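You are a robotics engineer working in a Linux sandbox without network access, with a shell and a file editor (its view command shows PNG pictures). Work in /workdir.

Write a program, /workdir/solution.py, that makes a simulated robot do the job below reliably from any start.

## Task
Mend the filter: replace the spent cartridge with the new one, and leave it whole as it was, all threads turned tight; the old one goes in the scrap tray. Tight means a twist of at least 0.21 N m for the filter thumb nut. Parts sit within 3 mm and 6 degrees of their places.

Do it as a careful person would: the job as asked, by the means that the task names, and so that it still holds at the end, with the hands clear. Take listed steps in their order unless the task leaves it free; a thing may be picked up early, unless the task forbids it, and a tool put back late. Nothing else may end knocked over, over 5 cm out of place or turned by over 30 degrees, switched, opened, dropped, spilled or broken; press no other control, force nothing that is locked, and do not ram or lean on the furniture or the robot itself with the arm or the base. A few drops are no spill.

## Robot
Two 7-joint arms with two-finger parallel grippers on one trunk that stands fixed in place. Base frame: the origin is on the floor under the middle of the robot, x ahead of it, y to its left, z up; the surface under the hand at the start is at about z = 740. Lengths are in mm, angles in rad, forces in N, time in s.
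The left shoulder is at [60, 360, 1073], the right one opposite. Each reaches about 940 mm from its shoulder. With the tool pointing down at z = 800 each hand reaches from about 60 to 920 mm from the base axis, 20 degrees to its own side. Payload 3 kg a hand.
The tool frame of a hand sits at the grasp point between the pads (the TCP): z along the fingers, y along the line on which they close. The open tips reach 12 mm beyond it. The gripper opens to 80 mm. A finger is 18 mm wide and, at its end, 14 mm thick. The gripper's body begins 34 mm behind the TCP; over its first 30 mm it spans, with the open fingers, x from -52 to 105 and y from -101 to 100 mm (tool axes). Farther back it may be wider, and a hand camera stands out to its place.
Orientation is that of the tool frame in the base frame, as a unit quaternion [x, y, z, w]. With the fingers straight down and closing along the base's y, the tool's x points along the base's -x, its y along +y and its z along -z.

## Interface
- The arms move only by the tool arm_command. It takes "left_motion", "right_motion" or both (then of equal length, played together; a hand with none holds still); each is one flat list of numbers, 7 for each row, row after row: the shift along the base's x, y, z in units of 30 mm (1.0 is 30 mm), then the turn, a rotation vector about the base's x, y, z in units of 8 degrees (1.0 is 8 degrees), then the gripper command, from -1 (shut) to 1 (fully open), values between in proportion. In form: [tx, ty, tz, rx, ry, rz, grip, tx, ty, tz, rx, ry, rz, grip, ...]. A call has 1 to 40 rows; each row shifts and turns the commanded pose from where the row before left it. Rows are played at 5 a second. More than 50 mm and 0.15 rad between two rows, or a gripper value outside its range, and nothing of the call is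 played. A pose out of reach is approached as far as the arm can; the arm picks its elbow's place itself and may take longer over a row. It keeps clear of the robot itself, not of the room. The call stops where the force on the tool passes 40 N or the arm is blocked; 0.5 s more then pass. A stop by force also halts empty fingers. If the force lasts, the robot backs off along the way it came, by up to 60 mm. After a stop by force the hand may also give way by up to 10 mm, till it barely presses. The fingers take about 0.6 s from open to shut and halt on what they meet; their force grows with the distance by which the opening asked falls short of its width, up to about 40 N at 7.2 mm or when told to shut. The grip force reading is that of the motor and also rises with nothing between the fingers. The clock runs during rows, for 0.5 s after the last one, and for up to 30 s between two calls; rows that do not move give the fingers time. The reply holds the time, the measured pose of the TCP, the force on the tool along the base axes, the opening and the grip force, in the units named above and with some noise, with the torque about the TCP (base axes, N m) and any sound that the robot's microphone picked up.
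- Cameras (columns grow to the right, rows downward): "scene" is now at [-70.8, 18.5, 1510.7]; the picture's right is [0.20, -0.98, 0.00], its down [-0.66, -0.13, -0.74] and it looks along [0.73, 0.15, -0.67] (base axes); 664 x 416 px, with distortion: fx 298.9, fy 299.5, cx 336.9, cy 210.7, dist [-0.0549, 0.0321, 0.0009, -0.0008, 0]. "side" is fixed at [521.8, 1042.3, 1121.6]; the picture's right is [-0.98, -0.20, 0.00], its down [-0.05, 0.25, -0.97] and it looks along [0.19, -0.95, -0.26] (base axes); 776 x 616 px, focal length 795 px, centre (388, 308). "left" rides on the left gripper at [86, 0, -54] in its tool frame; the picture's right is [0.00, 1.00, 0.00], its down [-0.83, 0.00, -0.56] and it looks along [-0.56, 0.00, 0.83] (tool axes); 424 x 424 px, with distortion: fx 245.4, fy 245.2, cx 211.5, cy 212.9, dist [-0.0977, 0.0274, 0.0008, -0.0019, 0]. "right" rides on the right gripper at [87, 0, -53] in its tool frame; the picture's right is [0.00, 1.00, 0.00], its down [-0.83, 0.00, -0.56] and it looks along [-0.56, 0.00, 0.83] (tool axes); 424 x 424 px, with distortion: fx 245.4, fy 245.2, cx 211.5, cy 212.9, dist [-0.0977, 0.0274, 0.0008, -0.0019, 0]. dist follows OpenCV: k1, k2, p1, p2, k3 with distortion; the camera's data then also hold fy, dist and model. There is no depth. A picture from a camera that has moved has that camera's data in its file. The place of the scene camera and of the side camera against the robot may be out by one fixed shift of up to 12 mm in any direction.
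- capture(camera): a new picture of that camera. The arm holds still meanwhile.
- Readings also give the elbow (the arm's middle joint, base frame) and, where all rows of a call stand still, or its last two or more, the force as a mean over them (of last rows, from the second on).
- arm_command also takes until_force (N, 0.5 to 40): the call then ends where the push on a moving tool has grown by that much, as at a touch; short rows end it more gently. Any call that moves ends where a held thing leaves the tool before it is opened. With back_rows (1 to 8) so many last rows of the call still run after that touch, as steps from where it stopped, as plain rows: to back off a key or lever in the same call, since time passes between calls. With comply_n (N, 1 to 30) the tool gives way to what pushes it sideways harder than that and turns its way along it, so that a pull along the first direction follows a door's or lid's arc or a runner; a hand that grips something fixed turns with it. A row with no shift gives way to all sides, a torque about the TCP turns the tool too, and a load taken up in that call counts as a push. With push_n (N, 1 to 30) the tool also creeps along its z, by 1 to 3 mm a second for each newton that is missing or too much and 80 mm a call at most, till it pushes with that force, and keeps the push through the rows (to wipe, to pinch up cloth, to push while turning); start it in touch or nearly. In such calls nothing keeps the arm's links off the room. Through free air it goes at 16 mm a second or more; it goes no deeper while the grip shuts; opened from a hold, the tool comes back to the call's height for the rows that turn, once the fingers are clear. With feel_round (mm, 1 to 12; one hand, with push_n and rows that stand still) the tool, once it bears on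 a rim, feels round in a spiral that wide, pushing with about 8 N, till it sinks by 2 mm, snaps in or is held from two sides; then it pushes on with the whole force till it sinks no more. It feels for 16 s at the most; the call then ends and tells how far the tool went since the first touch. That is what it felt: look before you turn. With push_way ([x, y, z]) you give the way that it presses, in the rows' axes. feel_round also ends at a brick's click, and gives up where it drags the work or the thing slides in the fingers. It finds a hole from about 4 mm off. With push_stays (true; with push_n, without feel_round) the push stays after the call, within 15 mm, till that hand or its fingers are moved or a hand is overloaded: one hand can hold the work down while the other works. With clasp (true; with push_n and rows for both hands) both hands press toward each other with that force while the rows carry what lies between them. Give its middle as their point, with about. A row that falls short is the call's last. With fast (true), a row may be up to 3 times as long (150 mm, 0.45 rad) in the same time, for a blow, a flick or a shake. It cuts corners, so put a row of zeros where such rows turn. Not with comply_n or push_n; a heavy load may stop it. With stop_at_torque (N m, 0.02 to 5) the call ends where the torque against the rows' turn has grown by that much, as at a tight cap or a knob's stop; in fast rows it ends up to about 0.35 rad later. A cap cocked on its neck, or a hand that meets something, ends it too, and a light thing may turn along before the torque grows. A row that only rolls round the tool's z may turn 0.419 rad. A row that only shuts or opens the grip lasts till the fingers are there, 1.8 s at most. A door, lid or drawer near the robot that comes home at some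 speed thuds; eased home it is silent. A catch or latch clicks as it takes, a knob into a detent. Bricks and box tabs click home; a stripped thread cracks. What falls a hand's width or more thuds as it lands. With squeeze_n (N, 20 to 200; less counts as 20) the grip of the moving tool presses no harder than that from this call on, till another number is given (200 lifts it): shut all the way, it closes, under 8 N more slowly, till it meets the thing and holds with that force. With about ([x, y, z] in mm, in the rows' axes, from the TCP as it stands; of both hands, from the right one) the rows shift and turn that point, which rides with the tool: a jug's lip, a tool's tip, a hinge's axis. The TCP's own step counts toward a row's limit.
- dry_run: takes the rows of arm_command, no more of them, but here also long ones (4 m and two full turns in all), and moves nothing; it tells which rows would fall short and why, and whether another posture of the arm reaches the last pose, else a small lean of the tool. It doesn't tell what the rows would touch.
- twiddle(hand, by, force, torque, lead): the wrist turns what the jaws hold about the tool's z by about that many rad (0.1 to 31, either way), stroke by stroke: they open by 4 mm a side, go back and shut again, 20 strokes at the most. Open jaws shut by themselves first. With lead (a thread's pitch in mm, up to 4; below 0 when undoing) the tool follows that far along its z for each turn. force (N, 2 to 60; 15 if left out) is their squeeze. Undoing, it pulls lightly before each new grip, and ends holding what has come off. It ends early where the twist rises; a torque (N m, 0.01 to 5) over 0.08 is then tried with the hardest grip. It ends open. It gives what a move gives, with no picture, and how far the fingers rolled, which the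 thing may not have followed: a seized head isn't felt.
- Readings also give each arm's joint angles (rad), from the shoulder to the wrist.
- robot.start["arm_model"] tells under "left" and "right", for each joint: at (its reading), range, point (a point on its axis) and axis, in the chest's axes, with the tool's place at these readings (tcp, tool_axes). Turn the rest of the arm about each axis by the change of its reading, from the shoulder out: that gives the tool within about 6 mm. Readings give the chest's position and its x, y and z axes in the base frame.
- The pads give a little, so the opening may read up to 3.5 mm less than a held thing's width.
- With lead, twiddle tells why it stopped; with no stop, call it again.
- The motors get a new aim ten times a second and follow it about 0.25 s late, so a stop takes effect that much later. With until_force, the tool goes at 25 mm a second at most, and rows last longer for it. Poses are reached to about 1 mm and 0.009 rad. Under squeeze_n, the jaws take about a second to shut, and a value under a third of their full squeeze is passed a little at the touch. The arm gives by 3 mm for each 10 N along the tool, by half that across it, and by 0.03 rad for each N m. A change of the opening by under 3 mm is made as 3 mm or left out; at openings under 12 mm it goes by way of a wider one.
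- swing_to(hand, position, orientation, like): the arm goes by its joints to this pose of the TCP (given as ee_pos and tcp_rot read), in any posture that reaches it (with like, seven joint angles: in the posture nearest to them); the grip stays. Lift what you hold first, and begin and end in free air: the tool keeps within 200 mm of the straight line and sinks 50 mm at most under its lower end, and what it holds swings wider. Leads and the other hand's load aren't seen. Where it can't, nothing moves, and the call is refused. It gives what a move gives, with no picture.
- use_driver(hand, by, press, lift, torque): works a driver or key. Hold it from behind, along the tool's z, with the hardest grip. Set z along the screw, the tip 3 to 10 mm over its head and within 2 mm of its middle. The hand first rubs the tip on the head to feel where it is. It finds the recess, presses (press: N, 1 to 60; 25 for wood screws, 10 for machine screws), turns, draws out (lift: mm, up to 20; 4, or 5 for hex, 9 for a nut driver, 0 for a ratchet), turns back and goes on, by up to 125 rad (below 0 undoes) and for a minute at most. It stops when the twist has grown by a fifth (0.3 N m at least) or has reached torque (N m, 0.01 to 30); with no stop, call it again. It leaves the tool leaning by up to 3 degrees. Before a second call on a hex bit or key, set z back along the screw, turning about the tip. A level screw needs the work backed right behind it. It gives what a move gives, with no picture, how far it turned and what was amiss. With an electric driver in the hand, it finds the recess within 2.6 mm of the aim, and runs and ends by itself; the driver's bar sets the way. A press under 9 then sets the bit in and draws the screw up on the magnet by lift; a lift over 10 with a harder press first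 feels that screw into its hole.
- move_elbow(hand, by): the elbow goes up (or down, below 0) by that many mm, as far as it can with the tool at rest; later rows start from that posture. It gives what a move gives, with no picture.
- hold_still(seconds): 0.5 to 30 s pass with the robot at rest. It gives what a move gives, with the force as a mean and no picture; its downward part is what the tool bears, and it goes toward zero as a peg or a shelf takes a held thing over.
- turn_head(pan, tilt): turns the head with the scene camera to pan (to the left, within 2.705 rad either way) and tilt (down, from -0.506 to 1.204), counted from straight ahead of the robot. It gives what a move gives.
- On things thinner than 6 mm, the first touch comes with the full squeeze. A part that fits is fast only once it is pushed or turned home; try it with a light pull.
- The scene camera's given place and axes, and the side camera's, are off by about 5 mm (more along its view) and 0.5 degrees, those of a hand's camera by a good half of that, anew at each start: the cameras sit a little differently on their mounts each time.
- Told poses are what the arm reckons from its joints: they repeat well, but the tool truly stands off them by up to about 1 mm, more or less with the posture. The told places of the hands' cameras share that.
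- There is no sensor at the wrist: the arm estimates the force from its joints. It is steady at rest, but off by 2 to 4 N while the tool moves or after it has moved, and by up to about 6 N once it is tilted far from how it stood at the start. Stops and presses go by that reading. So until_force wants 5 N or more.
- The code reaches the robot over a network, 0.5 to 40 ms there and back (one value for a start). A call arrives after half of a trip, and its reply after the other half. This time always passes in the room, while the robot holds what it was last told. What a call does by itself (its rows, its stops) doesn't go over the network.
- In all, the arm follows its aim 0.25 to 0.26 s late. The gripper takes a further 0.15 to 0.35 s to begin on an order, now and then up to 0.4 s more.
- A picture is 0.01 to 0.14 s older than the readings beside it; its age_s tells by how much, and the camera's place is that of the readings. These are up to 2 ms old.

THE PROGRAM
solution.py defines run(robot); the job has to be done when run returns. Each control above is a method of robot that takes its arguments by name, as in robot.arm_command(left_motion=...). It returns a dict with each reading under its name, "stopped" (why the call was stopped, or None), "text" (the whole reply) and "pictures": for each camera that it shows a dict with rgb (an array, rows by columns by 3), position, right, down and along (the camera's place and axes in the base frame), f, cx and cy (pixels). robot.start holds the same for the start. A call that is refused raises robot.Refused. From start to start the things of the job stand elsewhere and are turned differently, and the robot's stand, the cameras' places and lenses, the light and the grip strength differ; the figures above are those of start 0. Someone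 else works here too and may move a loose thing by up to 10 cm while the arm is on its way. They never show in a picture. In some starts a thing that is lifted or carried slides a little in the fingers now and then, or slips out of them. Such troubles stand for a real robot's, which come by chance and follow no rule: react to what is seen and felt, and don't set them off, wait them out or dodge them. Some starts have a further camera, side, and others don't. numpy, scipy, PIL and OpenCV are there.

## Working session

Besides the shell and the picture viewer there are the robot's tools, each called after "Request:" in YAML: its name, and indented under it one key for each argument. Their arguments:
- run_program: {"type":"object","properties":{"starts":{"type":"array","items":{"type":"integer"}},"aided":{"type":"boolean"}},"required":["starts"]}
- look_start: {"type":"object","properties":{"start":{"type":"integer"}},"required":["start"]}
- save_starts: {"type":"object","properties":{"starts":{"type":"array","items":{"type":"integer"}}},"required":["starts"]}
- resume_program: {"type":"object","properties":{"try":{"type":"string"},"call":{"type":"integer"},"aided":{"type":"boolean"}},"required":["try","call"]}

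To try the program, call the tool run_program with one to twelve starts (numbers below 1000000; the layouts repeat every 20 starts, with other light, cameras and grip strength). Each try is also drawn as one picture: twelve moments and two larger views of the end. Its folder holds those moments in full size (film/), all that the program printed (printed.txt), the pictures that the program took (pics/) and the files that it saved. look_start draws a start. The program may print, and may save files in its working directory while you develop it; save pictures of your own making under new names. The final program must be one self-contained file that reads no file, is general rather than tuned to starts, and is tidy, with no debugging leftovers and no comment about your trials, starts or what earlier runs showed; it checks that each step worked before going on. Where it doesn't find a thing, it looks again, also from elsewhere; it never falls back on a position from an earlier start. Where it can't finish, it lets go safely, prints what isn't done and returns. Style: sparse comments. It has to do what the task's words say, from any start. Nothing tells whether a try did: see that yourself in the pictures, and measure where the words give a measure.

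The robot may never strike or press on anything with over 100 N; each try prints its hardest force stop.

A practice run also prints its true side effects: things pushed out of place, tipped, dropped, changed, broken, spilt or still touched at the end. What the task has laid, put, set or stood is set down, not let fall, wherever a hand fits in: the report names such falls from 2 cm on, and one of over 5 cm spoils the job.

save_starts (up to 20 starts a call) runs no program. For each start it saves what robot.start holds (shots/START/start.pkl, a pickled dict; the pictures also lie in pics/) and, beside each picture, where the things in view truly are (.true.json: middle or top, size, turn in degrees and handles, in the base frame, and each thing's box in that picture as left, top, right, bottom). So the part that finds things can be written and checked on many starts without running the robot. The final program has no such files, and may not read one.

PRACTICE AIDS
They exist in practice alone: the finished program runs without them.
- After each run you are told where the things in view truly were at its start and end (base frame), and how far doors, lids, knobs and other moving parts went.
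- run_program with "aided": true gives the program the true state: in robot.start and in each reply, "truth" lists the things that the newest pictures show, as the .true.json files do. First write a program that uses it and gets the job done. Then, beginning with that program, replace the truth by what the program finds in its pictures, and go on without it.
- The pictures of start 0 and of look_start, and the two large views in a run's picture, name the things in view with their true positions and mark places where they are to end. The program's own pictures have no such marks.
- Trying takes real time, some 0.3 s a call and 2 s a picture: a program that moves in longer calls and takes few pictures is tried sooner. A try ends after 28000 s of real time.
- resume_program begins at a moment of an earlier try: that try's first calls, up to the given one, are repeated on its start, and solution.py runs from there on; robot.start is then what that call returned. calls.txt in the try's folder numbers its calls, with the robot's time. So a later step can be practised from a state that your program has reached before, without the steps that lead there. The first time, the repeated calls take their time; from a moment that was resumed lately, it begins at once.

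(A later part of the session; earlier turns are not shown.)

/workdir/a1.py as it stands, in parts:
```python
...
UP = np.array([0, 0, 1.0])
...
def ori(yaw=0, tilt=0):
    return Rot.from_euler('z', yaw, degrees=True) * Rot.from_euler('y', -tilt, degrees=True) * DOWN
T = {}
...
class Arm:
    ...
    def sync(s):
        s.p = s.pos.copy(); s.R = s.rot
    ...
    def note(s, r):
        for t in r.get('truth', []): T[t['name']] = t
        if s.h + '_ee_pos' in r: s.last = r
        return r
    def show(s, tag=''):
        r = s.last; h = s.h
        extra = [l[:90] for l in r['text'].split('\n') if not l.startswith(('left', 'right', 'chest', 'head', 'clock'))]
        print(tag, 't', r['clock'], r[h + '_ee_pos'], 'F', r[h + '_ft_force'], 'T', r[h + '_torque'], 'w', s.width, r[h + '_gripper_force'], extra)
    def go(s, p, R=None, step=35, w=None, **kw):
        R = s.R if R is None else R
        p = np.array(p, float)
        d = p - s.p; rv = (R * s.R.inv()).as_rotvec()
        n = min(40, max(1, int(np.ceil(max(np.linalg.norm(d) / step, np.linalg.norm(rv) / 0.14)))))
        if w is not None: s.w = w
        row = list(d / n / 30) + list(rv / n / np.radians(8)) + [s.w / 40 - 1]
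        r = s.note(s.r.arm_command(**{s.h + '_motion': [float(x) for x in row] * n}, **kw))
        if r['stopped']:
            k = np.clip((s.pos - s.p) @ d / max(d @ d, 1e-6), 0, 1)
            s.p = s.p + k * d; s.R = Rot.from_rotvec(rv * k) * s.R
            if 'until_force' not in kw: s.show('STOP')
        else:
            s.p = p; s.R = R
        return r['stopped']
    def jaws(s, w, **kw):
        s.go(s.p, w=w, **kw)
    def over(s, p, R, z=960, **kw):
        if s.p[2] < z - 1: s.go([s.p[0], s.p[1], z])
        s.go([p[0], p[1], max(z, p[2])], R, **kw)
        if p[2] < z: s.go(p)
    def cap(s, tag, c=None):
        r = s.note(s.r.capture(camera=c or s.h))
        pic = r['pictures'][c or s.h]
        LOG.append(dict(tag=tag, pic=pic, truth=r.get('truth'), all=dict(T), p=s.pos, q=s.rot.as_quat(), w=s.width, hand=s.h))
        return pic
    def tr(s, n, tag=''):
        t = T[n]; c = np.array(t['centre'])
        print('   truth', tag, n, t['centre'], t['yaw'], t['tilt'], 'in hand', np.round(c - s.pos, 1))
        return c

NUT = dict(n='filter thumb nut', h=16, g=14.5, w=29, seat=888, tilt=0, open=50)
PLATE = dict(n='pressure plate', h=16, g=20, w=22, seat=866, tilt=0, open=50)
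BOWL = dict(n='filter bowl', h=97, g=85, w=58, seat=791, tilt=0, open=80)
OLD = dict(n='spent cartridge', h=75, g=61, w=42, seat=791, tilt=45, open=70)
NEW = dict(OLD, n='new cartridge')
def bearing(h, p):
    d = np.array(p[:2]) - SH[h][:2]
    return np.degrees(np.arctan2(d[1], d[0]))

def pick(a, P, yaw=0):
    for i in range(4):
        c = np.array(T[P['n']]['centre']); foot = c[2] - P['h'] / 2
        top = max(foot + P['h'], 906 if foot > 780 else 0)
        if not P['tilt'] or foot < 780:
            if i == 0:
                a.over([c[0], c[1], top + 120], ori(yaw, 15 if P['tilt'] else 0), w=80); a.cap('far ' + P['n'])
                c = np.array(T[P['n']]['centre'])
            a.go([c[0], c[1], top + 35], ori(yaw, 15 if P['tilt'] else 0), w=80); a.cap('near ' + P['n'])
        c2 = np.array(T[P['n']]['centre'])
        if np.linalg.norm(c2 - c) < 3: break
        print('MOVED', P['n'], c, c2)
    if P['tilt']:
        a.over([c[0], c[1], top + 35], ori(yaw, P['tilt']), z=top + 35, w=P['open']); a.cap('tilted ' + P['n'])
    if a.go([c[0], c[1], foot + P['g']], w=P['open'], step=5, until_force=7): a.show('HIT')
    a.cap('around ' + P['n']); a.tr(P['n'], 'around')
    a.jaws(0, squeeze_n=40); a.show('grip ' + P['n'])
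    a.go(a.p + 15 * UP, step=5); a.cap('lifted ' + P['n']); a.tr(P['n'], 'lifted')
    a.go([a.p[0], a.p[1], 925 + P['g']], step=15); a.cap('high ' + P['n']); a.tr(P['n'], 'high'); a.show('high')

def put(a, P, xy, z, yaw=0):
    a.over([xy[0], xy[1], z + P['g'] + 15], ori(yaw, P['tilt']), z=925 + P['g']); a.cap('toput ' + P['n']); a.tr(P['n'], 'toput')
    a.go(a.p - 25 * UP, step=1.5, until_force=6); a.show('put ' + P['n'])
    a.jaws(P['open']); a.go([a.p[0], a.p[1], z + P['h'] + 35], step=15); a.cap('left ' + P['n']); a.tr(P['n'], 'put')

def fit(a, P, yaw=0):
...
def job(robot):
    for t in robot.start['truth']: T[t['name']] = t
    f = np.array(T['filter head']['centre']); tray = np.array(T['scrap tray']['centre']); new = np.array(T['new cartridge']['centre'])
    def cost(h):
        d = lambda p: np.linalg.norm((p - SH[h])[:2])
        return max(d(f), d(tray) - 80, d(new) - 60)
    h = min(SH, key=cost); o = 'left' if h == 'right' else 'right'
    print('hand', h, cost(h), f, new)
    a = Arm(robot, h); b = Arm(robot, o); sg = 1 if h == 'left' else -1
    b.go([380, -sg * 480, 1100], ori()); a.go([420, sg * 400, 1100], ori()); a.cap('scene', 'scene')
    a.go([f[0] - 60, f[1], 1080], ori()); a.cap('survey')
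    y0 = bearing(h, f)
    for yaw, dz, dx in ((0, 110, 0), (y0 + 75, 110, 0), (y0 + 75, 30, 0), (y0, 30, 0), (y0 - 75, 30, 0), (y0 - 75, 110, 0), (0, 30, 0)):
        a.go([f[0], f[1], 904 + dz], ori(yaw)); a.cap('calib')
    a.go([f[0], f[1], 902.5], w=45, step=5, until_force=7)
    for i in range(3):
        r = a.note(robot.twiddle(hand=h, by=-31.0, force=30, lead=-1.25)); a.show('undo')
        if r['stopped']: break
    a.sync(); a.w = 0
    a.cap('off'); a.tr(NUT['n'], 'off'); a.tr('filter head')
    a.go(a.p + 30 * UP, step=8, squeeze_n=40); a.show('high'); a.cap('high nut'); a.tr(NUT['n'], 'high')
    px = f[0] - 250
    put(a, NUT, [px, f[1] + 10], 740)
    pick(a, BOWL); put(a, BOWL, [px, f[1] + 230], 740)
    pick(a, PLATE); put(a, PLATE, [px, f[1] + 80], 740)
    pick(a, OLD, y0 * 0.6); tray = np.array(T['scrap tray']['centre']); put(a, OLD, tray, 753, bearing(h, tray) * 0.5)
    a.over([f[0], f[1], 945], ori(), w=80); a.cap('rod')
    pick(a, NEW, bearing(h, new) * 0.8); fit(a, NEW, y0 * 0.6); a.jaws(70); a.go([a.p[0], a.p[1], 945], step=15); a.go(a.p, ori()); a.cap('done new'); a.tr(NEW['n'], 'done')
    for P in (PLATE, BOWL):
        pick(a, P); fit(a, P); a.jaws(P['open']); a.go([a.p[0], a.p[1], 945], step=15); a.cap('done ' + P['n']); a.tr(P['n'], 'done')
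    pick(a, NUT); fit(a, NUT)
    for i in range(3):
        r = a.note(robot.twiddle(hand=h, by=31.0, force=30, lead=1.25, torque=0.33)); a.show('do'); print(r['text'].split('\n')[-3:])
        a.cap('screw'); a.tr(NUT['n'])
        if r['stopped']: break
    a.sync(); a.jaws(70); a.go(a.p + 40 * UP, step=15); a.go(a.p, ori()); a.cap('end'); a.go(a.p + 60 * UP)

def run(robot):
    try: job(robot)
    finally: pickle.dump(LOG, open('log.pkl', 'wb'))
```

Request:
run_program:
  starts: [0]
  aided: true

```text
start 0: the program ran to its end; ended at 360 s after 182 calls; force stops 6, the hardest at 51 N; side effects: none; picture: runs/005_start0/film.png
truly, at the start (base frame, mm): filter head middle [711.0, 113.0, 828.0], turned -67.0 degrees; new cartridge middle [637.0, -82.0, 786.0], turned -92.0 degrees; pressure plate middle [711.0, 113.0, 874.0], turned -67.0 degrees; filter bowl middle [711.0, 113.0, 840.0], turned -67.0 degrees; filter thumb nut middle [711.0, 113.0, 896.0], turned -67.0 degrees; spent cartridge middle [711.0, 113.0, 828.0], turned -67.0 degrees; scrap top [639.0, 322.0, 753.0], turned -85.0 degrees; scrap tray middle [639.0, 322.0, 764.0], turned -85.0 degrees; filter parts board middle [697.0, 126.0, 744.0], turned -85.0 degrees
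truly, at the end (base frame, mm): filter head middle [471.0, 179.0, 827.0], turned -67.0 degrees; new cartridge middle [466.0, 191.0, 918.0], turned -115.0 degrees; pressure plate middle [468.0, 184.0, 873.0], turned -52.0 degrees; filter bowl middle [1066.0, -119.0, 769.0], turned 176.0 degrees; filter thumb nut middle [466.0, 108.0, 748.0], turned -72.0 degrees; spent cartridge middle [469.0, 180.0, 827.0], turned -71.0 degrees; scrap top [639.0, 322.0, 753.0], turned -85.0 degrees; scrap tray middle [639.0, 322.0, 764.0], turned -85.0 degrees; filter parts board middle [697.0, 126.0, 744.0], turned -85.0 degrees
0.8]
fit filter bowl t 338.8 [486.3, 177.9, 1005.3] F [1.9, -1.4, 4.3] T [0.06, -0.03, -0.14] w 55.5 36.1 ['stops so far: 4, the hardest at 44 N', 'stopped in row 3 (left hand): the force on the tool changed by as much as was asked; the c']
   truth fit filter bowl [498.0, 178.0, 977.0] -76.0 55 in hand [ 11.7   0.1 -28.3]
   foot 920.3 seat 791
   truth done filter bowl [1004.0, -86.0, 769.0] -28.0 90 in hand [ 517.4 -263.8 -182.9]
STOP t 345.0 [481.7, 107.4, 925.1] F [-0.9, -0.2, 0.0] T [-0.04, -0.2, -0.11] w 79.5 0.1 ['stops so far: 5, the hardest at 44 N', 'stopped in row 3 (left hand): the force on the tool passed its limit at 40 N (the readings']
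STOP t 345.9 [485.6, 106.1, 922.6] F [-1.1, -0.2, 3.7] T [0.09, -0.02, -0.08] w 79.5 0.1 ['stops so far: 6, the hardest at 51 N', 'stopped in row 2 (left hand): the force on the tool passed its limit at 51 N (the readings']
HIT t 346.9 [486.1, 106.0, 923.0] F [-1.5, -1.1, 3.2] T [0.26, -0.16, -0.07] w 54.4 0.1 ['stops so far: 6, the hardest at 51 N', 'stopped in row 2 (left hand): the force on the tool changed by as much as was asked; the c']
   truth around filter thumb nut [467.0, 108.0, 748.0] -71.0 4 in hand [ -19.1    2.  -175. ]
grip filter thumb nut t 348.0 [486.5, 106.1, 922.8] F [-1.8, -0.7, 2.7] T [0.15, -0.11, -0.06] w 0.0 28.8 ['stops so far: 6, the hardest at 51 N']
   truth lifted filter thumb nut [467.0, 108.0, 748.0] -71.0 4 in hand [ -19.     1.6 -189.2]
   truth high filter thumb nut [467.0, 108.0, 748.0] -71.0 4 in hand [ -18.7    1.4 -191.7]
high t 349.8 [485.7, 106.6, 939.7] F [-1.5, -0.4, -1.1] T [-0.07, -0.07, -0.08] w 0.0 28.8 ['stops so far: 6, the hardest at 51 N']
   truth tofit filter thumb nut [467.0, 108.0, 748.0] -71.0 4 in hand [ -23.1  -69.3 -191.8]
fit filter thumb nut t 353.2 [492.7, 177.6, 924.7] F [3.4, 0.6, 3.3] T [-0.04, -0.24, -0.01] w 0.0 28.5 ['stops so far: 6, the hardest at 51 N', 'stopped in row 5 (left hand): the force on the tool changed by as much as was asked; the c']
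   truth fit filter thumb nut [466.0, 108.0, 748.0] -71.0 4 in hand [ -26.7  -69.6 -176.7]
   foot 910.2 seat 888
do t 355.2 [492.7, 177.4, 925.6] F [0.2, -0.6, 0.8] T [-0.12, -0.08, -0.13] w 0.0 28.4 ['stops so far: 6, the hardest at 51 N', 'fingers rolled: 0.0', 'strokes: 0', 'stopped: the jaws are shut, and hold nothing']
['fingers rolled: 0.0', 'strokes: 0', 'stopped: the jaws are shut, and hold nothing']
   truth  filter thumb nut [466.0, 108.0, 748.0] -71.0 4 in hand [ -26.7  -69.4 -177.6]
```

```bash
cd /workdir; ls runs runs/005*; cat runs/005*/printed.txt | cut -c1-200
```

```text
runs:
002_start0
003_start0
004_start0
005_start0

runs/005_start0:
calls.txt
film
film.png
log.pkl
pics
printed.txt
solution.py
hand left 696.282988446508 [711. 113. 828.] [637. -82. 786.]
STOP t 3.2 [400.5, -449.2, 1101.6] F [1.3, 2.5, -0.5] T [-0.1, -0.02, 0.09] w 79.9 0.0 ['stops so far: 1, the hardest at 40 N', 'stopped in row 13 (right hand): the force on the tool passed its limit 
undo t 87.2 [711.4, 112.7, 905.4] F [-0.2, -0.8, 0.5] T [0.17, -0.13, -0.01] w 44.0 0.0 ['stops so far: 1, the hardest at 40 N', 'fingers rolled: -14.312', 'strokes: 6']
undo t 148.7 [710.9, 113.3, 907.6] F [-1.1, -0.9, -0.3] T [0.05, -0.08, -0.01] w 43.7 0.0 ['stops so far: 1, the hardest at 40 N', 'fingers rolled: -12.566', 'strokes: 5']
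undo t 207.8 [711.2, 112.5, 915.3] F [-0.6, -0.6, -1.0] T [0.07, 0.02, -0.12] w 27.8 26.8 ['stops so far: 1, the hardest at 40 N', 'fingers rolled: -12.566', 'strokes: 5', 'stopped: it has come off it
   truth off filter thumb nut [711.0, 113.0, 910.0] 27.0 1 in hand [-0.2  0.5 -5.3]
   truth  filter head [711.0, 113.0, 828.0] -67.0 0 in hand [ -0.2   0.5 -87.3]
high t 209.1 [711.0, 112.7, 945.2] F [-1.2, 0.0, -0.2] T [-0.07, -0.11, -0.16] w 27.4 39.7 ['stops so far: 1, the hardest at 40 N']
   truth high filter thumb nut [711.0, 113.0, 939.0] 27.0 1 in hand [ 0.   0.3 -6.2]
   truth toput filter thumb nut [462.0, 123.0, 759.0] -74.0 1 in hand [  0.4   0.4 -11.1]
put filter thumb nut t 216.3 [461.9, 122.4, 758.7] F [-0.2, 0.2, 0.9] T [-0.05, 0.06, -0.06] w 27.4 38.9 ['stops so far: 1, the hardest at 40 N', 'stopped in row 10 (left hand): the force on the tool 
   truth put filter thumb nut [462.0, 123.0, 748.0] -75.0 0 in hand [  0.3   0.2 -43.2]
   truth around filter bowl [711.0, 113.0, 840.0] -67.0 0 in hand [ -1.6  -0.2 -36.2]
grip filter bowl t 228.2 [712.1, 113.1, 875.7] F [-1.3, -0.8, 1.7] T [0.05, -0.13, -0.06] w 57.7 40.1 ['stops so far: 1, the hardest at 40 N']
   truth lifted filter bowl [711.0, 114.0, 855.0] -67.0 0 in hand [ -0.7   0.6 -35.6]
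STOP t 231.3 [711.8, 112.9, 958.7] F [-0.7, -0.2, -0.2] T [-0.07, -0.09, -0.01] w 0.0 29.2 ['stops so far: 1, the hardest at 40 N', 'stopped in row 5 (left hand): the held thing left the tool; the com
   truth high filter bowl [711.0, 114.0, 840.0] -67.0 0 in hand [  -0.8    1.1 -118.7]
high t 231.3 [711.8, 112.9, 958.7] F [-0.7, -0.2, -0.2] T [-0.07, -0.09, -0.01] w 0.0 29.2 ['stops so far: 1, the hardest at 40 N', 'stopped in row 5 (left hand): the held thing left the tool; the com
   truth toput filter bowl [711.0, 114.0, 840.0] -67.0 0 in hand [ 247.8 -228.2   -0.6]
put filter bowl t 241.7 [461.8, 343.1, 815.1] F [-1.1, 0.4, 0.7] T [-0.13, -0.17, -0.22] w 0.0 29.3 ['stops so far: 1, the hardest at 40 N']
   truth put filter bowl [711.0, 114.0, 840.0] -67.0 0 in hand [ 248.8 -228.9  -32. ]
HIT t 251.9 [712.4, 112.8, 901.6] F [-2.4, 0.6, 1.0] T [-0.13, -0.28, -0.07] w 50.0 0.1 ['stops so far: 1, the hardest at 40 N', 'stopped in row 10 (left hand): the force on the tool changed by as muc
   truth around pressure plate [711.0, 113.0, 874.0] -67.0 0 in hand [ -1.4   0.2 -27.6]
grip pressure plate t 253.2 [712.3, 112.8, 901.8] F [-1.1, -0.7, -0.2] T [-0.1, -0.34, -0.05] w 7.4 40.2 ['stops so far: 1, the hardest at 40 N']
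   truth lifted pressure plate [711.0, 113.0, 887.0] -68.0 0 in hand [ -0.6   0.  -27.7]
   truth high pressure plate [712.0, 113.0, 916.0] -69.0 0 in hand [ -0.5   0.2 -28.4]
high t 255.4 [712.5, 112.8, 944.4] F [-1.3, -1.5, -17.8] T [-0.02, -0.4, -0.01] w 7.4 39.7 ['stops so far: 1, the hardest at 40 N']
STOP t 258.8 [467.5, 193.0, 903.3] F [-1.1, 0.4, -12.1] T [-0.19, -0.06, -0.18] w 7.4 40.1 ['stops so far: 2, the hardest at 41 N', 'stopped in row 4 (left hand): the force on the tool passed its limi
   truth toput pressure plate [465.0, 193.0, 876.0] -76.0 3 in hand [ -2.5   0.  -27.3]
put pressure plate t 260.0 [467.8, 194.0, 903.0] F [-0.5, -0.3, -14.4] T [-0.17, -0.15, -0.04] w 7.4 39.8 ['stops so far: 2, the hardest at 41 N', 'stopped in row 3 (left hand): the force on the tool 
STOP t 262.7 [471.3, 192.6, 898.2] F [0.2, 1.1, 5.0] T [0.13, -0.23, -0.18] w 49.6 0.1 ['stops so far: 3, the hardest at 44 N', 'stopped in row 3 (left hand): the force on the tool passed its limit at
   truth put pressure plate [461.0, 201.0, 872.0] -77.0 7 in hand [-10.3   8.4 -26.2]
HIT t 271.6 [471.1, 195.0, 872.6] F [-0.8, 0.6, 1.5] T [-0.16, 0.1, -0.12] w 69.6 0.0 ['stops so far: 3, the hardest at 44 N', 'stopped in row 16 (left hand): the force on the tool changed by as much 
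   truth around spent cartridge [461.0, 196.0, 827.0] -77.0 7 in hand [-10.1   1.  -45.6]
grip spent cartridge t 273.2 [471.4, 195.9, 872.4] F [2.4, 2.6, 1.2] T [-0.07, 0.12, -0.17] w 56.2 40.4 ['stops so far: 3, the hardest at 44 N']
   truth lifted spent cartridge [461.0, 196.0, 827.0] -77.0 7 in hand [-10.3  -0.7 -59.7]
   truth high spent cartridge [460.0, 195.0, 827.0] -76.0 7 in hand [ -10.7   -0.3 -158.5]
high t 276.3 [470.7, 195.3, 985.5] F [0.6, -2.1, -0.4] T [0.06, 0.06, 0.03] w 56.2 39.9 ['stops so far: 3, the hardest at 44 N']
STOP t 279.9 [648.9, 321.6, 838.5] F [0.2, -0.8, 1.9] T [0.16, 0.18, 0.1] w 56.2 40.3 ['stops so far: 4, the hardest at 44 N', 'stopped in row 5 (left hand): the force on the tool passed its limit at 
   truth toput spent cartridge [476.0, 190.0, 828.0] -70.0 7 in hand [-172.9 -131.6  -10.5]
put spent cartridge t 281.1 [648.9, 321.3, 838.6] F [0.5, -0.9, 1.2] T [0.01, 0.14, 0.03] w 56.2 39.3 ['stops so far: 4, the hardest at 44 N', 'stopped in row 3 (left hand): the force on the tool chan
   truth put spent cartridge [476.0, 190.0, 828.0] -70.0 7 in hand [-173.1 -131.5  -34.6]
   truth around new cartridge [637.0, -82.0, 786.0] -92.0 0 in hand [-10.8   0.9 -23.5]
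grip new cartridge t 296.8 [647.7, -83.0, 809.7] F [0.4, -0.7, 1.5] T [0.0, 0.14, -0.21] w 40.0 39.7 ['stops so far: 4, the hardest at 44 N']
   truth lifted new cartridge [639.0, -77.0, 801.0] -92.0 0 in hand [ -8.9   5.7 -22.7]
   truth high new cartridge [639.0, -77.0, 962.0] -92.0 0 in hand [ -8.8   5.8 -23.1]
high t 300.6 [647.8, -82.8, 985.1] F [-0.5, 0.1, 0.3] T [0.04, 0.01, -0.18] w 40.0 40.7 ['stops so far: 4, the hardest at 44 N']
   truth tofit new cartridge [477.0, 192.0, 962.0] -75.0 0 in hand [-10.3   3.2 -23.9]
fit new cartridge t 305.4 [487.8, 189.1, 966.5] F [-0.2, -0.9, 1.0] T [0.0, 0.02, 0.04] w 40.0 39.6 ['stops so far: 4, the hardest at 44 N', 'stopped in row 5 (left hand): the force on the tool change
   truth fit new cartridge [478.0, 192.0, 942.0] -75.0 0 in hand [ -9.8   2.9 -24.5]
   foot 905.5 seat 791
   truth done new cartridge [471.0, 201.0, 918.0] -64.0 7 in hand [-16.6  12.3 -26.3]
HIT t 314.8 [483.7, 196.0, 923.1] F [-0.8, 0.6, 1.6] T [-0.16, -0.06, -0.08] w 50.0 0.0 ['stops so far: 4, the hardest at 44 N', 'stopped in row 6 (left hand): the force on the tool changed by as much
   truth around pressure plate [472.0, 197.0, 873.0] -61.0 7 in hand [-11.7   1.  -50.1]
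grip pressure plate t 316.5 [483.4, 196.7, 923.7] F [-0.1, 2.3, 3.5] T [0.15, -0.01, -0.17] w 38.9 40.2 ['stops so far: 4, the hardest at 44 N']
   truth lifted pressure plate [473.0, 195.0, 873.0] -60.0 7 in hand [-10.   -1.6 -64.6]
   truth high pressure plate [474.0, 195.0, 873.0] -61.0 7 in hand [ -8.5  -1.1 -72.2]
high t 318.3 [482.5, 196.1, 945.2] F [-0.4, 2.1, -0.5] T [0.19, -0.15, -0.11] w 38.9 39.6 ['stops so far: 4, the hardest at 44 N']
   truth tofit pressure plate [477.0, 191.0, 873.0] -60.0 6 in hand [ -9.7   1.  -73.7]
fit pressure plate t 321.4 [487.6, 185.4, 924.2] F [-1.1, 2.6, 1.2] T [0.0, -0.24, 0.0] w 38.9 40.0 ['stops so far: 4, the hardest at 44 N', 'stopped in row 5 (left hand): the force on the tool change
   truth fit pressure plate [476.0, 185.0, 873.0] -60.0 6 in hand [-11.6  -0.4 -51.2]
   foot 904.2 seat 866
   truth done pressure plate [469.0, 186.0, 873.0] -60.0 7 in hand [-18.7   2.  -71.6]
   truth around filter bowl [641.0, 317.0, 802.0] -69.0 0 in hand [-10.6   0.3 -36.4]
grip filter bowl t 331.2 [651.6, 316.7, 838.2] F [-0.2, 0.0, 1.3] T [-0.1, -0.03, -0.03] w 56.6 39.5 ['stops so far: 4, the hardest at 44 N']
   truth lifted filter bowl [641.0, 316.0, 817.0] -69.0 0 in hand [-11.1   0.  -36.4]
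   truth high filter bowl [641.0, 317.0, 972.0] -69.0 0 in hand [-10.4   0.8 -37.1]
high t 335.1 [651.4, 316.2, 1009.1] F [-0.8, -0.5, -1.9] T [0.01, -0.15, -0.11] w 56.6 39.7 ['stops so far: 4, the hardest at 44 N']
   truth tofit filter bowl [491.0, 179.0, 980.0] -73.0 46 in hand [  8.    0.3 -30.8]
fit filter bowl t 338.8 [486.3, 177.9, 1005.3] F [1.9, -1.4, 4.3] T [0.06, -0.03, -0.14] w 55.5 36.1 ['stops so far: 4, the hardest at 44 N', 'stopped in row 3 (left hand): the force on the tool chang
   truth fit filter bowl [498.0, 178.0, 977.0] -76.0 55 in hand [ 11.7   0.1 -28.3]
   foot 920.3 seat 791
   truth done filter bowl [1004.0, -86.0, 769.0] -28.0 90 in hand [ 517.4 -263.8 -182.9]
STOP t 345.0 [481.7, 107.4, 925.1] F [-0.9, -0.2, 0.0] T [-0.04, -0.2, -0.11] w 79.5 0.1 ['stops so far: 5, the hardest at 44 N', 'stopped in row 3 (left hand): the force on the tool passed its limit 
STOP t 345.9 [485.6, 106.1, 922.6] F [-1.1, -0.2, 3.7] T [0.09, -0.02, -0.08] w 79.5 0.1 ['stops so far: 6, the hardest at 51 N', 'stopped in row 2 (left hand): the force on the tool passed its limit 
HIT t 346.9 [486.1, 106.0, 923.0] F [-1.5, -1.1, 3.2] T [0.26, -0.16, -0.07] w 54.4 0.1 ['stops so far: 6, the hardest at 51 N', 'stopped in row 2 (left hand): the force on the tool changed by as much
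   truth around filter thumb nut [467.0, 108.0, 748.0] -71.0 4 in hand [ -19.1    2.  -175. ]
grip filter thumb nut t 348.0 [486.5, 106.1, 922.8] F [-1.8, -0.7, 2.7] T [0.15, -0.11, -0.06] w 0.0 28.8 ['stops so far: 6, the hardest at 51 N']
   truth lifted filter thumb nut [467.0, 108.0, 748.0] -71.0 4 in hand [ -19.     1.6 -189.2]
   truth high filter thumb nut [467.0, 108.0, 748.0] -71.0 4 in hand [ -18.7    1.4 -191.7]
high t 349.8 [485.7, 106.6, 939.7] F [-1.5, -0.4, -1.1] T [-0.07, -0.07, -0.08] w 0.0 28.8 ['stops so far: 6, the hardest at 51 N']
   truth tofit filter thumb nut [467.0, 108.0, 748.0] -71.0 4 in hand [ -23.1  -69.3 -191.8]
fit filter thumb nut t 353.2 [492.7, 177.6, 924.7] F [3.4, 0.6, 3.3] T [-0.04, -0.24, -0.01] w 0.0 28.5 ['stops so far: 6, the hardest at 51 N', 'stopped in row 5 (left hand): the force on the tool ch
   truth fit filter thumb nut [466.0, 108.0, 748.0] -71.0 4 in hand [ -26.7  -69.6 -176.7]
   foot 910.2 seat 888
do t 355.2 [492.7, 177.4, 925.6] F [0.2, -0.6, 0.8] T [-0.12, -0.08, -0.13] w 0.0 28.4 ['stops so far: 6, the hardest at 51 N', 'fingers rolled: 0.0', 'strokes: 0', 'stopped: the jaws are shut, and ho
['fingers rolled: 0.0', 'strokes: 0', 'stopped: the jaws are shut, and hold nothing']
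   truth  filter thumb nut [466.0, 108.0, 748.0] -71.0 4 in hand [ -26.7  -69.4 -177.6]
```

```bash
cd /workdir; python3 - <<'EOF'
s=open('a1.py').read()
s=s.replace("""            if 'until_force' not in kw: s.show('STOP')
        else:
            s.p = p; s.R = R
""","""            if 'left the tool' in r['stopped']: s.show('SLIP'); s.sync(); raise Slip()
            if 'passed its limit' in r['stopped'] or 'until_force' not in kw: s.show('STOP'); raise Exception('stop')
        else:
            s.p = p; s.R = R
            if np.linalg.norm(d) > 3:
                s.p = p + 0.5 * (s.pos - p); s.R = Rot.from_rotvec(0.5 * (s.rot * R.inv()).as_rotvec()) * R
""")
s=s.replace("T = {}\n","T = {}\nclass Slip(Exception): pass\n")
s=s.replace("print(tag, 't', r['clock'], r[h + '_ee_pos'], 'F', r[h + '_ft_force'], 'T', r[h + '_torque'], 'w', s.width, r[h + '_gripper_force'], extra)","print(tag, 't', r['clock'], r[h + '_ee_pos'], 'F', r[h + '_ft_force'], 'w', s.width, extra)")
s=s.replace("l[:90]","l[:70]")
s=s.replace("a.show('HIT')","a.show('HIT'); raise Exception('hit')")
s=s.replace("a.go(a.p + 15 * UP, step=5); a.cap('lifted ' + P['n']); a.tr(P['n'], 'lifted')\n","a.go(a.p + 15 * UP, step=5)\n")
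s=s.replace("a.cap('high ' + P['n']); a.tr(P['n'], 'high'); a.show('high')","a.cap('high ' + P['n']); a.tr(P['n'], 'high')\n    if a.width < 5: a.show('SLIP unseen'); raise Slip()")
s=s.replace("""    a.over([xy[0], xy[1], z + P['g'] + 15], ori(yaw, P['tilt']), z=925 + P['g']); a.cap('toput ' + P['n']); a.tr(P['n'], 'toput')
    a.go(a.p - 25 * UP, step=1.5, until_force=6)""","""    a.over([xy[0], xy[1], z + P['g'] + 20], ori(yaw, P['tilt']), z=925 + P['g']); a.cap('toput ' + P['n']); a.tr(P['n'], 'toput')
    a.go(a.p - 28 * UP, step=1.5, until_force=6)""")
s=s.replace("b.go([380, -sg * 480, 1100], ori()); a.go([420, sg * 400, 1100], ori())","b.go([320, -sg * 340, 1150], ori()); a.go([420, sg * 340, 1150], ori())")
i=s.index("    a.go(a.p + 30 * UP, step=8"); j=s.index("    for i in range(3):\n        r = a.note(robot.twiddle(hand=h, by=31.0")
s=s[:i]+"""    px = f[0] - 250
    def again(P, first, rest):
        for i in range(3):
            try:
                (first if i == 0 and first else lambda: pick(a, P, (y0 * 0.6 if P is OLD else bearing(h, new) * 0.8) if P['tilt'] else 0))(); rest(); return
            except Slip:
                robot.hold_still(seconds=2.0); a.go([a.p[0], a.p[1], 1030], ori(), w=80); a.cap('slip ' + P['n']); a.cap('slip scene', 'scene'); a.tr(P['n'], 'slipped')
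                if T[P['n']]['tilt'] > 8: raise Exception('fell over')
    def lift():
        a.go(a.p + 30 * UP, step=8, squeeze_n=40); a.cap('high nut'); a.tr(NUT['n'], 'high')
    def done(P, yaw=0):
        fit(a, P, yaw)
        if abs(T[P['n']]['centre'][2] - P['h'] / 2 - P['seat']) > 2 and P is not NUT: raise Exception('not seated')
        if P is not NUT:
            a.jaws(P['open']); a.go([a.p[0], a.p[1], 945], step=15); a.go(a.p, ori()); a.cap('done ' + P['n']); a.tr(P['n'], 'done')
    again(NUT, lift, lambda: put(a, NUT, [px, f[1] + 10], 740))
    again(BOWL, None, lambda: put(a, BOWL, [px, f[1] + 230], 740))
    again(PLATE, None, lambda: put(a, PLATE, [px, f[1] + 80], 740))
    tray = np.array(T['scrap tray']['centre'])
    again(OLD, None, lambda: put(a, OLD, tray, 753, bearing(h, tray) * 0.5))
    a.over([f[0], f[1], 945], ori(), w=80); a.cap('rod')
    again(NEW, None, lambda: done(NEW, y0 * 0.6))
    for P in (PLATE, BOWL, NUT):
        again(P, None, lambda: done(P))
"""+s[j:]
s=s.replace("print(r['text'].split('\\n')[-3:])","print(r['text'].split('\\n')[-1:])")
s=s.replace("    try: job(robot)\n","    try: job(robot)\n    except Exception as e: print('FAIL', repr(e))\n")
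open('a1.py','w').write(s)
EOF
cp a1.py solution.py
```

```text
(no output)
```

Request:
run_program:
  starts: [1,2,3,4]
  aided: true

```text
start 1: the program ran to its end; ended at 564 s after 184 calls; force stops 0; side effects: none; picture: runs/006_start1/film.png
truly, at the start (base frame, mm): filter head middle [663.0, 43.0, 828.0], turned -88.0 degrees; new cartridge middle [543.0, -105.0, 786.0], turned -67.0 degrees; pressure plate middle [663.0, 43.0, 874.0], turned -88.0 degrees; filter bowl middle [663.0, 43.0, 840.0], turned -88.0 degrees; filter thumb nut middle [663.0, 43.0, 896.0], turned -88.0 degrees; spent cartridge middle [663.0, 43.0, 828.0], turned -88.0 degrees; scrap top [614.0, 239.0, 753.0], turned -91.0 degrees; scrap tray middle [614.0, 239.0, 764.0], turned -91.0 degrees
truly, at the end (base frame, mm): filter head middle [662.0, 42.0, 828.0], turned -88.0 degrees; new cartridge middle [663.0, 41.0, 828.0], turned -49.0 degrees; pressure plate middle [663.0, 41.0, 874.0], turned -88.0 degrees; filter bowl middle [662.0, 41.0, 840.0], turned -88.0 degrees; filter thumb nut middle [662.0, 42.0, 896.0], turned -115.0 degrees; spent cartridge middle [608.0, 240.0, 790.0], turned -78.0 degrees; scrap top [614.0, 239.0, 753.0], turned -91.0 degrees; filter parts board middle [649.0, 38.0, 744.0], turned -91.0 degrees; scrap tray middle [614.0, 239.0, 764.0], turned -91.0 degrees; water filter leaflet middle [902.0, 222.0, 873.0], turned -93.0 degrees
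2.8 []
   truth high pressure plate [414.0, 122.0, 933.0] -88.0 0 in hand [  0.3  -0.4 -12.5]
   truth tofit pressure plate [664.0, 42.0, 933.0] -88.0 0 in hand [  0.8  -0.7 -12.2]
fit pressure plate t 344.6 [663.0, 42.9, 885.7] F [0.3, 1.9, 0.3] w 22.8 ['stopped in row 21 (left hand): the force on the tool changed by as muc']
   truth fit pressure plate [663.0, 42.0, 874.0] -88.0 0 in hand [  0.   -0.9 -11.7]
   foot 865.7 seat 866
   truth done pressure plate [663.0, 42.0, 874.0] -88.0 0 in hand [  0.   -0.9 -70.5]
   truth around filter bowl [414.0, 273.0, 789.0] -88.0 0 in hand [ -0.2  -0.5 -36.2]
grip filter bowl t 357.4 [414.2, 273.5, 825.2] F [-0.7, 1.0, -0.3] w 57.8 []
   truth high filter bowl [414.0, 273.0, 974.0] -88.0 0 in hand [ -0.5  -0.2 -36.7]
   truth tofit filter bowl [663.0, 44.0, 975.0] -88.0 0 in hand [  0.1  -0.3 -36.2]
fit filter bowl t 378.2 [663.0, 42.9, 876.2] F [-0.1, 1.7, -0.5] w 57.8 ['stopped in row 15 (left hand): the force on the tool changed by as muc']
   truth fit filter bowl [663.0, 42.0, 840.0] -88.0 0 in hand [  0.   -0.9 -36.2]
   foot 791.2 seat 791
   truth done filter bowl [663.0, 42.0, 840.0] -88.0 0 in hand [-1.000e-01 -4.000e-01 -1.048e+02]
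   truth around filter thumb nut [412.0, 53.0, 748.0] -89.0 0 in hand [-0.1  0.5 -7. ]
grip filter thumb nut t 389.9 [412.1, 52.4, 755.0] F [0.5, 2.2, -0.1] w 28.1 []
   truth high filter thumb nut [413.0, 52.0, 932.0] -89.0 0 in hand [ 0.7 -0.4 -7. ]
   truth tofit filter thumb nut [663.0, 43.0, 932.0] -89.0 0 in hand [ 0.7 -0.2 -6.5]
fit filter thumb nut t 399.2 [662.4, 43.0, 910.5] F [-0.2, 1.4, -1.0] w 28.1 ['stopped in row 8 (left hand): the force on the tool changed by as much']
   truth fit filter thumb nut [663.0, 43.0, 904.0] -89.0 0 in hand [ 0.6  0.  -6.5]
   foot 896.0 seat 888
do t 466.2 [663.3, 42.6, 907.0] F [1.3, 2.0, -1.4] w 44.5 ['fingers rolled: 19.548', 'strokes: 7']
['strokes: 7']
   truth  filter thumb nut [663.0, 42.0, 900.0] -129.0 0 in hand [-0.3 -0.6 -7. ]
do t 531.0 [662.8, 43.1, 903.9] F [0.1, 1.5, -0.9] w 44.5 ['fingers rolled: 16.057', 'strokes: 6']
['strokes: 6']
   truth  filter thumb nut [662.0, 42.0, 897.0] 31.0 0 in hand [-0.8 -1.1 -6.9]
do t 556.2 [662.8, 42.3, 903.3] F [0.5, 1.6, -0.3] w 43.7 ['fingers rolled: 2.339', 'strokes: 3', 'stopped: the twist at the wrist rose to the torque asked for']
['stopped: the twist at the wrist rose to the torque asked for']
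   truth  filter thumb nut [662.0, 42.0, 896.0] -115.0 0 in hand [-0.8 -0.3 -7.3]

start 2: the program ran to its end; ended at 368 s after 145 calls; force stops 0; side effects: none; picture: runs/006_start2/film.png
truly, at the start (base frame, mm): filter head middle [622.0, 20.0, 828.0], turned -98.0 degrees; new cartridge middle [596.0, -178.0, 786.0], turned -169.0 degrees; pressure plate middle [622.0, 20.0, 874.0], turned -98.0 degrees; filter bowl middle [622.0, 20.0, 840.0], turned -98.0 degrees; filter thumb nut middle [622.0, 20.0, 896.0], turned -98.0 degrees; spent cartridge middle [622.0, 20.0, 828.0], turned -98.0 degrees; scrap top [590.0, 231.0, 753.0], turned -91.0 degrees; scrap tray middle [590.0, 231.0, 764.0], turned -91.0 degrees; filter parts board middle [627.0, 30.0, 744.0], turned -91.0 degrees
truly, at the end (base frame, mm): filter head middle [622.0, 20.0, 828.0], turned -98.0 degrees; new cartridge middle [623.0, 20.0, 828.0], turned -156.0 degrees; pressure plate middle [623.0, 20.0, 874.0], turned -105.0 degrees; filter bowl middle [397.0, 329.0, 768.0], turned -20.0 degrees; filter thumb nut middle [372.0, 30.0, 748.0], turned -105.0 degrees; spent cartridge middle [593.0, 229.0, 790.0], turned -85.0 degrees; scrap top [590.0, 231.0, 753.0], turned -91.0 degrees; scrap tray middle [590.0, 231.0, 764.0], turned -91.0 degrees; filter parts board middle [627.0, 30.0, 744.0], turned -91.0 degrees
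 hand [ -0.1   0.5 -11.3]
   truth toput pressure plate [372.0, 101.0, 769.0] -98.0 0 in hand [ -0.2   0.4 -11.6]
put pressure plate t 265.7 [372.3, 100.3, 759.4] F [-1.0, -1.1, 2.1] w 22.7 ['stopped in row 16 (left hand): the force on the tool changed by as muc']
   truth put pressure plate [372.0, 101.0, 748.0] -98.0 0 in hand [  0.    0.7 -42.4]
   truth around spent cartridge [623.0, 20.0, 828.0] -98.0 0 in hand [ -0.6  -1.  -24.4]
grip spent cartridge t 279.3 [623.3, 20.9, 852.6] F [3.7, -1.9, 0.8] w 40.6 []
   truth high spent cartridge [622.0, 20.0, 962.0] -98.0 0 in hand [ -0.4  -1.  -24.1]
   truth toput spent cartridge [591.0, 229.0, 874.0] -86.0 0 in hand [  0.1  -1.2 -24.4]
put spent cartridge t 290.5 [593.1, 228.7, 876.3] F [2.0, 0.2, 0.5] w 40.6 []
   truth put spent cartridge [593.0, 229.0, 790.0] -85.0 0 in hand [  0.8   0.4 -90.4]
   truth around new cartridge [596.0, -179.0, 786.0] -169.0 0 in hand [  0.5   0.3 -23.5]
grip new cartridge t 308.2 [595.6, -179.2, 809.6] F [2.3, 0.5, 0.9] w 40.4 []
   truth high new cartridge [596.0, -179.0, 949.0] -174.0 0 in hand [  0.8  -0.2 -38.4]
   truth tofit new cartridge [622.0, 21.0, 948.0] -156.0 0 in hand [  0.5   0.4 -38.5]
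fit new cartridge t 326.1 [622.2, 20.0, 866.2] F [1.4, -2.6, 2.2] w 40.3 ['stopped in row 10 (left hand): the force on the tool changed by as muc']
   truth fit new cartridge [623.0, 20.0, 829.0] -156.0 0 in hand [  0.8   0.  -37.2]
   foot 805.2 seat 791
   truth done new cartridge [623.0, 20.0, 828.0] -156.0 0 in hand [   1.3   -0.4 -115.7]
MOVED pressure plate [372. 101. 748.] [330.  66. 748.]
MOVED pressure plate [330.  66. 748.] [313.  51. 748.]
   truth around pressure plate [313.0, 51.0, 748.0] -98.0 0 in hand [  0.2   0.2 -12.2]
grip pressure plate t 342.9 [312.7, 50.8, 760.2] F [0.5, -0.3, 0.5] w 22.7 []
   truth high pressure plate [313.0, 52.0, 932.0] -98.0 0 in hand [  0.    1.2 -14.1]
   truth tofit pressure plate [623.0, 21.0, 929.0] -105.0 0 in hand [  0.7   1.  -16.2]
fit pressure plate t 355.8 [622.9, 19.4, 890.1] F [-0.3, -1.4, 1.0] w 22.2 ['stopped in row 21 (left hand): the force on the tool changed by as muc']
   truth fit pressure plate [623.0, 20.0, 874.0] -105.0 0 in hand [  0.1   0.6 -16.1]
   foot 870.1 seat 866
   truth done pressure plate [623.0, 20.0, 874.0] -105.0 0 in hand [  0.8   0.1 -70.6]
HIT t 367.5 [397.8, 328.4, 808.8] F [2.3, 0.6, 1.5] w 80.0 ['stopped in row 10 (left hand): the force on the tool changed by as muc']
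FAIL Exception('hit')

start 3: the program ran to its end; ended at 251 s after 50 calls; force stops 0; side effects: none; picture: runs/006_start3/film.png
truly, at the start (base frame, mm): filter head middle [638.0, 53.0, 828.0], turned -97.0 degrees; new cartridge middle [558.0, -112.0, 786.0], turned -78.0 degrees; pressure plate middle [638.0, 53.0, 874.0], turned -97.0 degrees; filter bowl middle [638.0, 53.0, 840.0], turned -97.0 degrees; filter thumb nut middle [638.0, 53.0, 896.0], turned -97.0 degrees; spent cartridge middle [638.0, 53.0, 828.0], turned -97.0 degrees; scrap top [644.0, 245.0, 753.0], turned -93.0 degrees; scrap tray middle [644.0, 245.0, 764.0], turned -93.0 degrees; filter parts board middle [675.0, 43.0, 744.0], turned -93.0 degrees
truly, at the end (base frame, mm): filter head middle [638.0, 53.0, 828.0], turned -97.0 degrees; new cartridge middle [558.0, -112.0, 786.0], turned -78.0 degrees; pressure plate middle [638.0, 53.0, 874.0], turned -97.0 degrees; filter bowl middle [375.0, 325.0, 769.0], turned -168.0 degrees; filter thumb nut middle [387.0, 62.0, 748.0], turned 75.0 degrees; spent cartridge middle [638.0, 53.0, 828.0], turned -97.0 degrees; scrap top [644.0, 245.0, 753.0], turned -93.0 degrees; scrap tray middle [644.0, 245.0, 764.0], turned -93.0 degrees
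hand left 654.4715425440589 [638.  53. 828.] [ 558. -112.  786.]
undo t 84.1 [638.9, 53.6, 905.6] F [-0.7, -2.0, 1.9] w 44.1 ['fingers rolled: -13.788', 'strokes: 5']
undo t 158.9 [638.9, 53.4, 909.2] F [1.1, 0.3, 2.4] w 43.8 ['fingers rolled: -16.232', 'strokes: 6']
undo t 218.1 [639.0, 54.2, 917.5] F [-0.4, -0.6, -0.5] w 27.6 ['fingers rolled: -12.566', 'strokes: 5', 'stopped: it has come off its thread and is still held']
   truth off filter thumb nut [638.0, 54.0, 909.0] 177.0 0 in hand [-1.  -0.2 -8.5]
   truth  filter head [638.0, 53.0, 828.0] -97.0 0 in hand [ -1.   -1.2 -89.5]
   truth high filter thumb nut [638.0, 53.0, 939.0] 177.0 0 in hand [-0.9 -0.5 -8.5]
   truth toput filter thumb nut [387.0, 62.0, 766.0] 75.0 1 in hand [-0.7 -0.5 -8.2]
put filter thumb nut t 227.5 [388.2, 62.4, 756.8] F [1.0, 1.4, 3.9] w 27.4 ['stopped in row 14 (left hand): the force on the tool changed by as muc']
   truth put filter thumb nut [387.0, 62.0, 748.0] 75.0 0 in hand [ -0.2  -0.4 -42.7]
   truth around filter bowl [638.0, 53.0, 840.0] -97.0 0 in hand [ -0.3  -0.2 -36. ]
grip filter bowl t 241.1 [638.4, 53.4, 876.9] F [-0.9, -0.3, 4.5] w 57.3 []
   truth high filter bowl [638.0, 53.0, 973.0] -97.0 0 in hand [  0.1  -0.7 -37.8]
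SLIP t 247.4 [388.0, 282.6, 1006.3] F [0.4, -0.2, 0.9] w 37.1 ['heard: thud', 'stopped in row 1 (left hand): the held thing left the tool; the comman']
   truth slipped filter bowl [375.0, 325.0, 769.0] -168.0 90 in hand [ -13.3   42.7 -261.3]
FAIL Exception('fell over')

start 4: the program ran to its end; ended at 600 s after 217 calls; force stops 0; side effects: none; picture: runs/006_start4/film.png
truly, at the start (base frame, mm): filter head middle [640.0, 125.0, 828.0], turned -76.0 degrees; new cartridge middle [645.0, -73.0, 786.0], turned 135.0 degrees; pressure plate middle [640.0, 125.0, 874.0], turned -76.0 degrees; filter bowl middle [640.0, 125.0, 840.0], turned -76.0 degrees; filter thumb nut middle [640.0, 125.0, 896.0], turned -76.0 degrees; spent cartridge middle [640.0, 125.0, 828.0], turned -76.0 degrees; scrap top [595.0, 292.0, 753.0], turned -87.0 degrees; scrap tray middle [595.0, 292.0, 764.0], turned -87.0 degrees; filter parts board middle [645.0, 94.0, 744.0], turned -87.0 degrees
truly, at the end (base frame, mm): filter head middle [640.0, 126.0, 828.0], turned -76.0 degrees; new cartridge middle [640.0, 127.0, 828.0], turned 152.0 degrees; pressure plate middle [640.0, 127.0, 874.0], turned -75.0 degrees; filter bowl middle [640.0, 126.0, 840.0], turned -79.0 degrees; filter thumb nut middle [640.0, 126.0, 896.0], turned 9.0 degrees; spent cartridge middle [595.0, 294.0, 790.0], turned -67.0 degrees; scrap top [596.0, 293.0, 753.0], turned -87.0 degrees; filter parts board middle [645.0, 95.0, 744.0], turned -87.0 degrees; scrap tray middle [596.0, 293.0, 764.0], turned -87.0 degrees; water filter leaflet middle [908.0, 281.0, 873.0], turned -88.0 degrees
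[640.0, 127.0, 933.0] -75.0 0 in hand [ -0.3   0.9 -12. ]
fit pressure plate t 366.2 [640.0, 125.7, 885.9] F [-1.7, -0.9, 0.3] w 22.7 ['stopped in row 21 (left hand): the force on the tool changed by as muc']
   truth fit pressure plate [640.0, 127.0, 874.0] -75.0 0 in hand [  0.    1.3 -11.9]
   foot 865.9 seat 866
   truth done pressure plate [640.0, 127.0, 874.0] -75.0 0 in hand [  0.1   0.6 -70.7]
MOVED filter bowl [390. 361. 789.] [442. 340. 789.]
MOVED filter bowl [442. 340. 789.] [447. 338. 789.]
   truth around filter bowl [447.0, 338.0, 789.0] -78.0 0 in hand [ -0.3   0.4 -36.8]
grip filter bowl t 381.0 [447.0, 337.7, 825.8] F [-0.9, -2.3, 0.1] w 56.5 []
   truth high filter bowl [447.0, 339.0, 973.0] -78.0 0 in hand [ -0.2   1.  -36.8]
   truth tofit filter bowl [640.0, 127.0, 973.0] -78.0 0 in hand [  0.1   0.8 -36.9]
fit filter bowl t 399.7 [640.2, 125.8, 877.2] F [0.3, -0.8, 0.1] w 56.5 ['stopped in row 15 (left hand): the force on the tool changed by as muc']
   truth fit filter bowl [640.0, 127.0, 840.0] -78.0 0 in hand [ -0.2   1.2 -37.2]
   foot 792.2 seat 791
   truth done filter bowl [640.0, 126.0, 840.0] -79.0 0 in hand [   0.4   -0.2 -104.8]
   truth around filter thumb nut [390.0, 135.0, 748.0] -63.0 0 in hand [ 0.2  0.4 -6.9]
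grip filter thumb nut t 411.9 [389.8, 134.6, 754.8] F [-0.8, -1.5, 0.7] w 28.1 []
   truth high filter thumb nut [390.0, 135.0, 933.0] -63.0 0 in hand [ 0.5 -0.2 -6.5]
   truth tofit filter thumb nut [640.0, 126.0, 932.0] -75.0 0 in hand [ 0.3  0.2 -6.9]
fit filter thumb nut t 420.5 [640.6, 125.4, 919.9] F [-1.1, -1.4, 0.6] w 27.5 ['stopped in row 6 (left hand): the force on the tool changed by as much']
   truth fit filter thumb nut [641.0, 126.0, 913.0] -75.0 0 in hand [ 0.4  0.6 -6.9]
   foot 905.4 seat 888
do t 486.0 [639.6, 124.9, 916.8] F [-2.1, -0.6, -0.4] w 43.4 ['fingers rolled: 20.071', 'strokes: 7']
['strokes: 7']
   truth  filter thumb nut [640.0, 126.0, 901.0] -144.0 0 in hand [  0.4   1.1 -15.8]
do t 548.5 [639.6, 124.4, 913.4] F [-0.9, -1.6, 0.3] w 42.1 ['fingers rolled: 15.533', 'strokes: 6']
['strokes: 6']
   truth  filter thumb nut [640.0, 126.0, 898.0] 46.0 0 in hand [  0.4   1.6 -15.4]
do t 594.8 [639.8, 125.1, 912.8] F [0.2, -1.4, -1.2] w 42.1 ['fingers rolled: 6.789', 'strokes: 5', 'stopped: the twist at the wrist rose to the torque asked for']
['stopped: the twist at the wrist rose to the torque asked for']
   truth  filter thumb nut [640.0, 126.0, 896.0] 9.0 0 in hand [  0.2   0.9 -16.8]
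```

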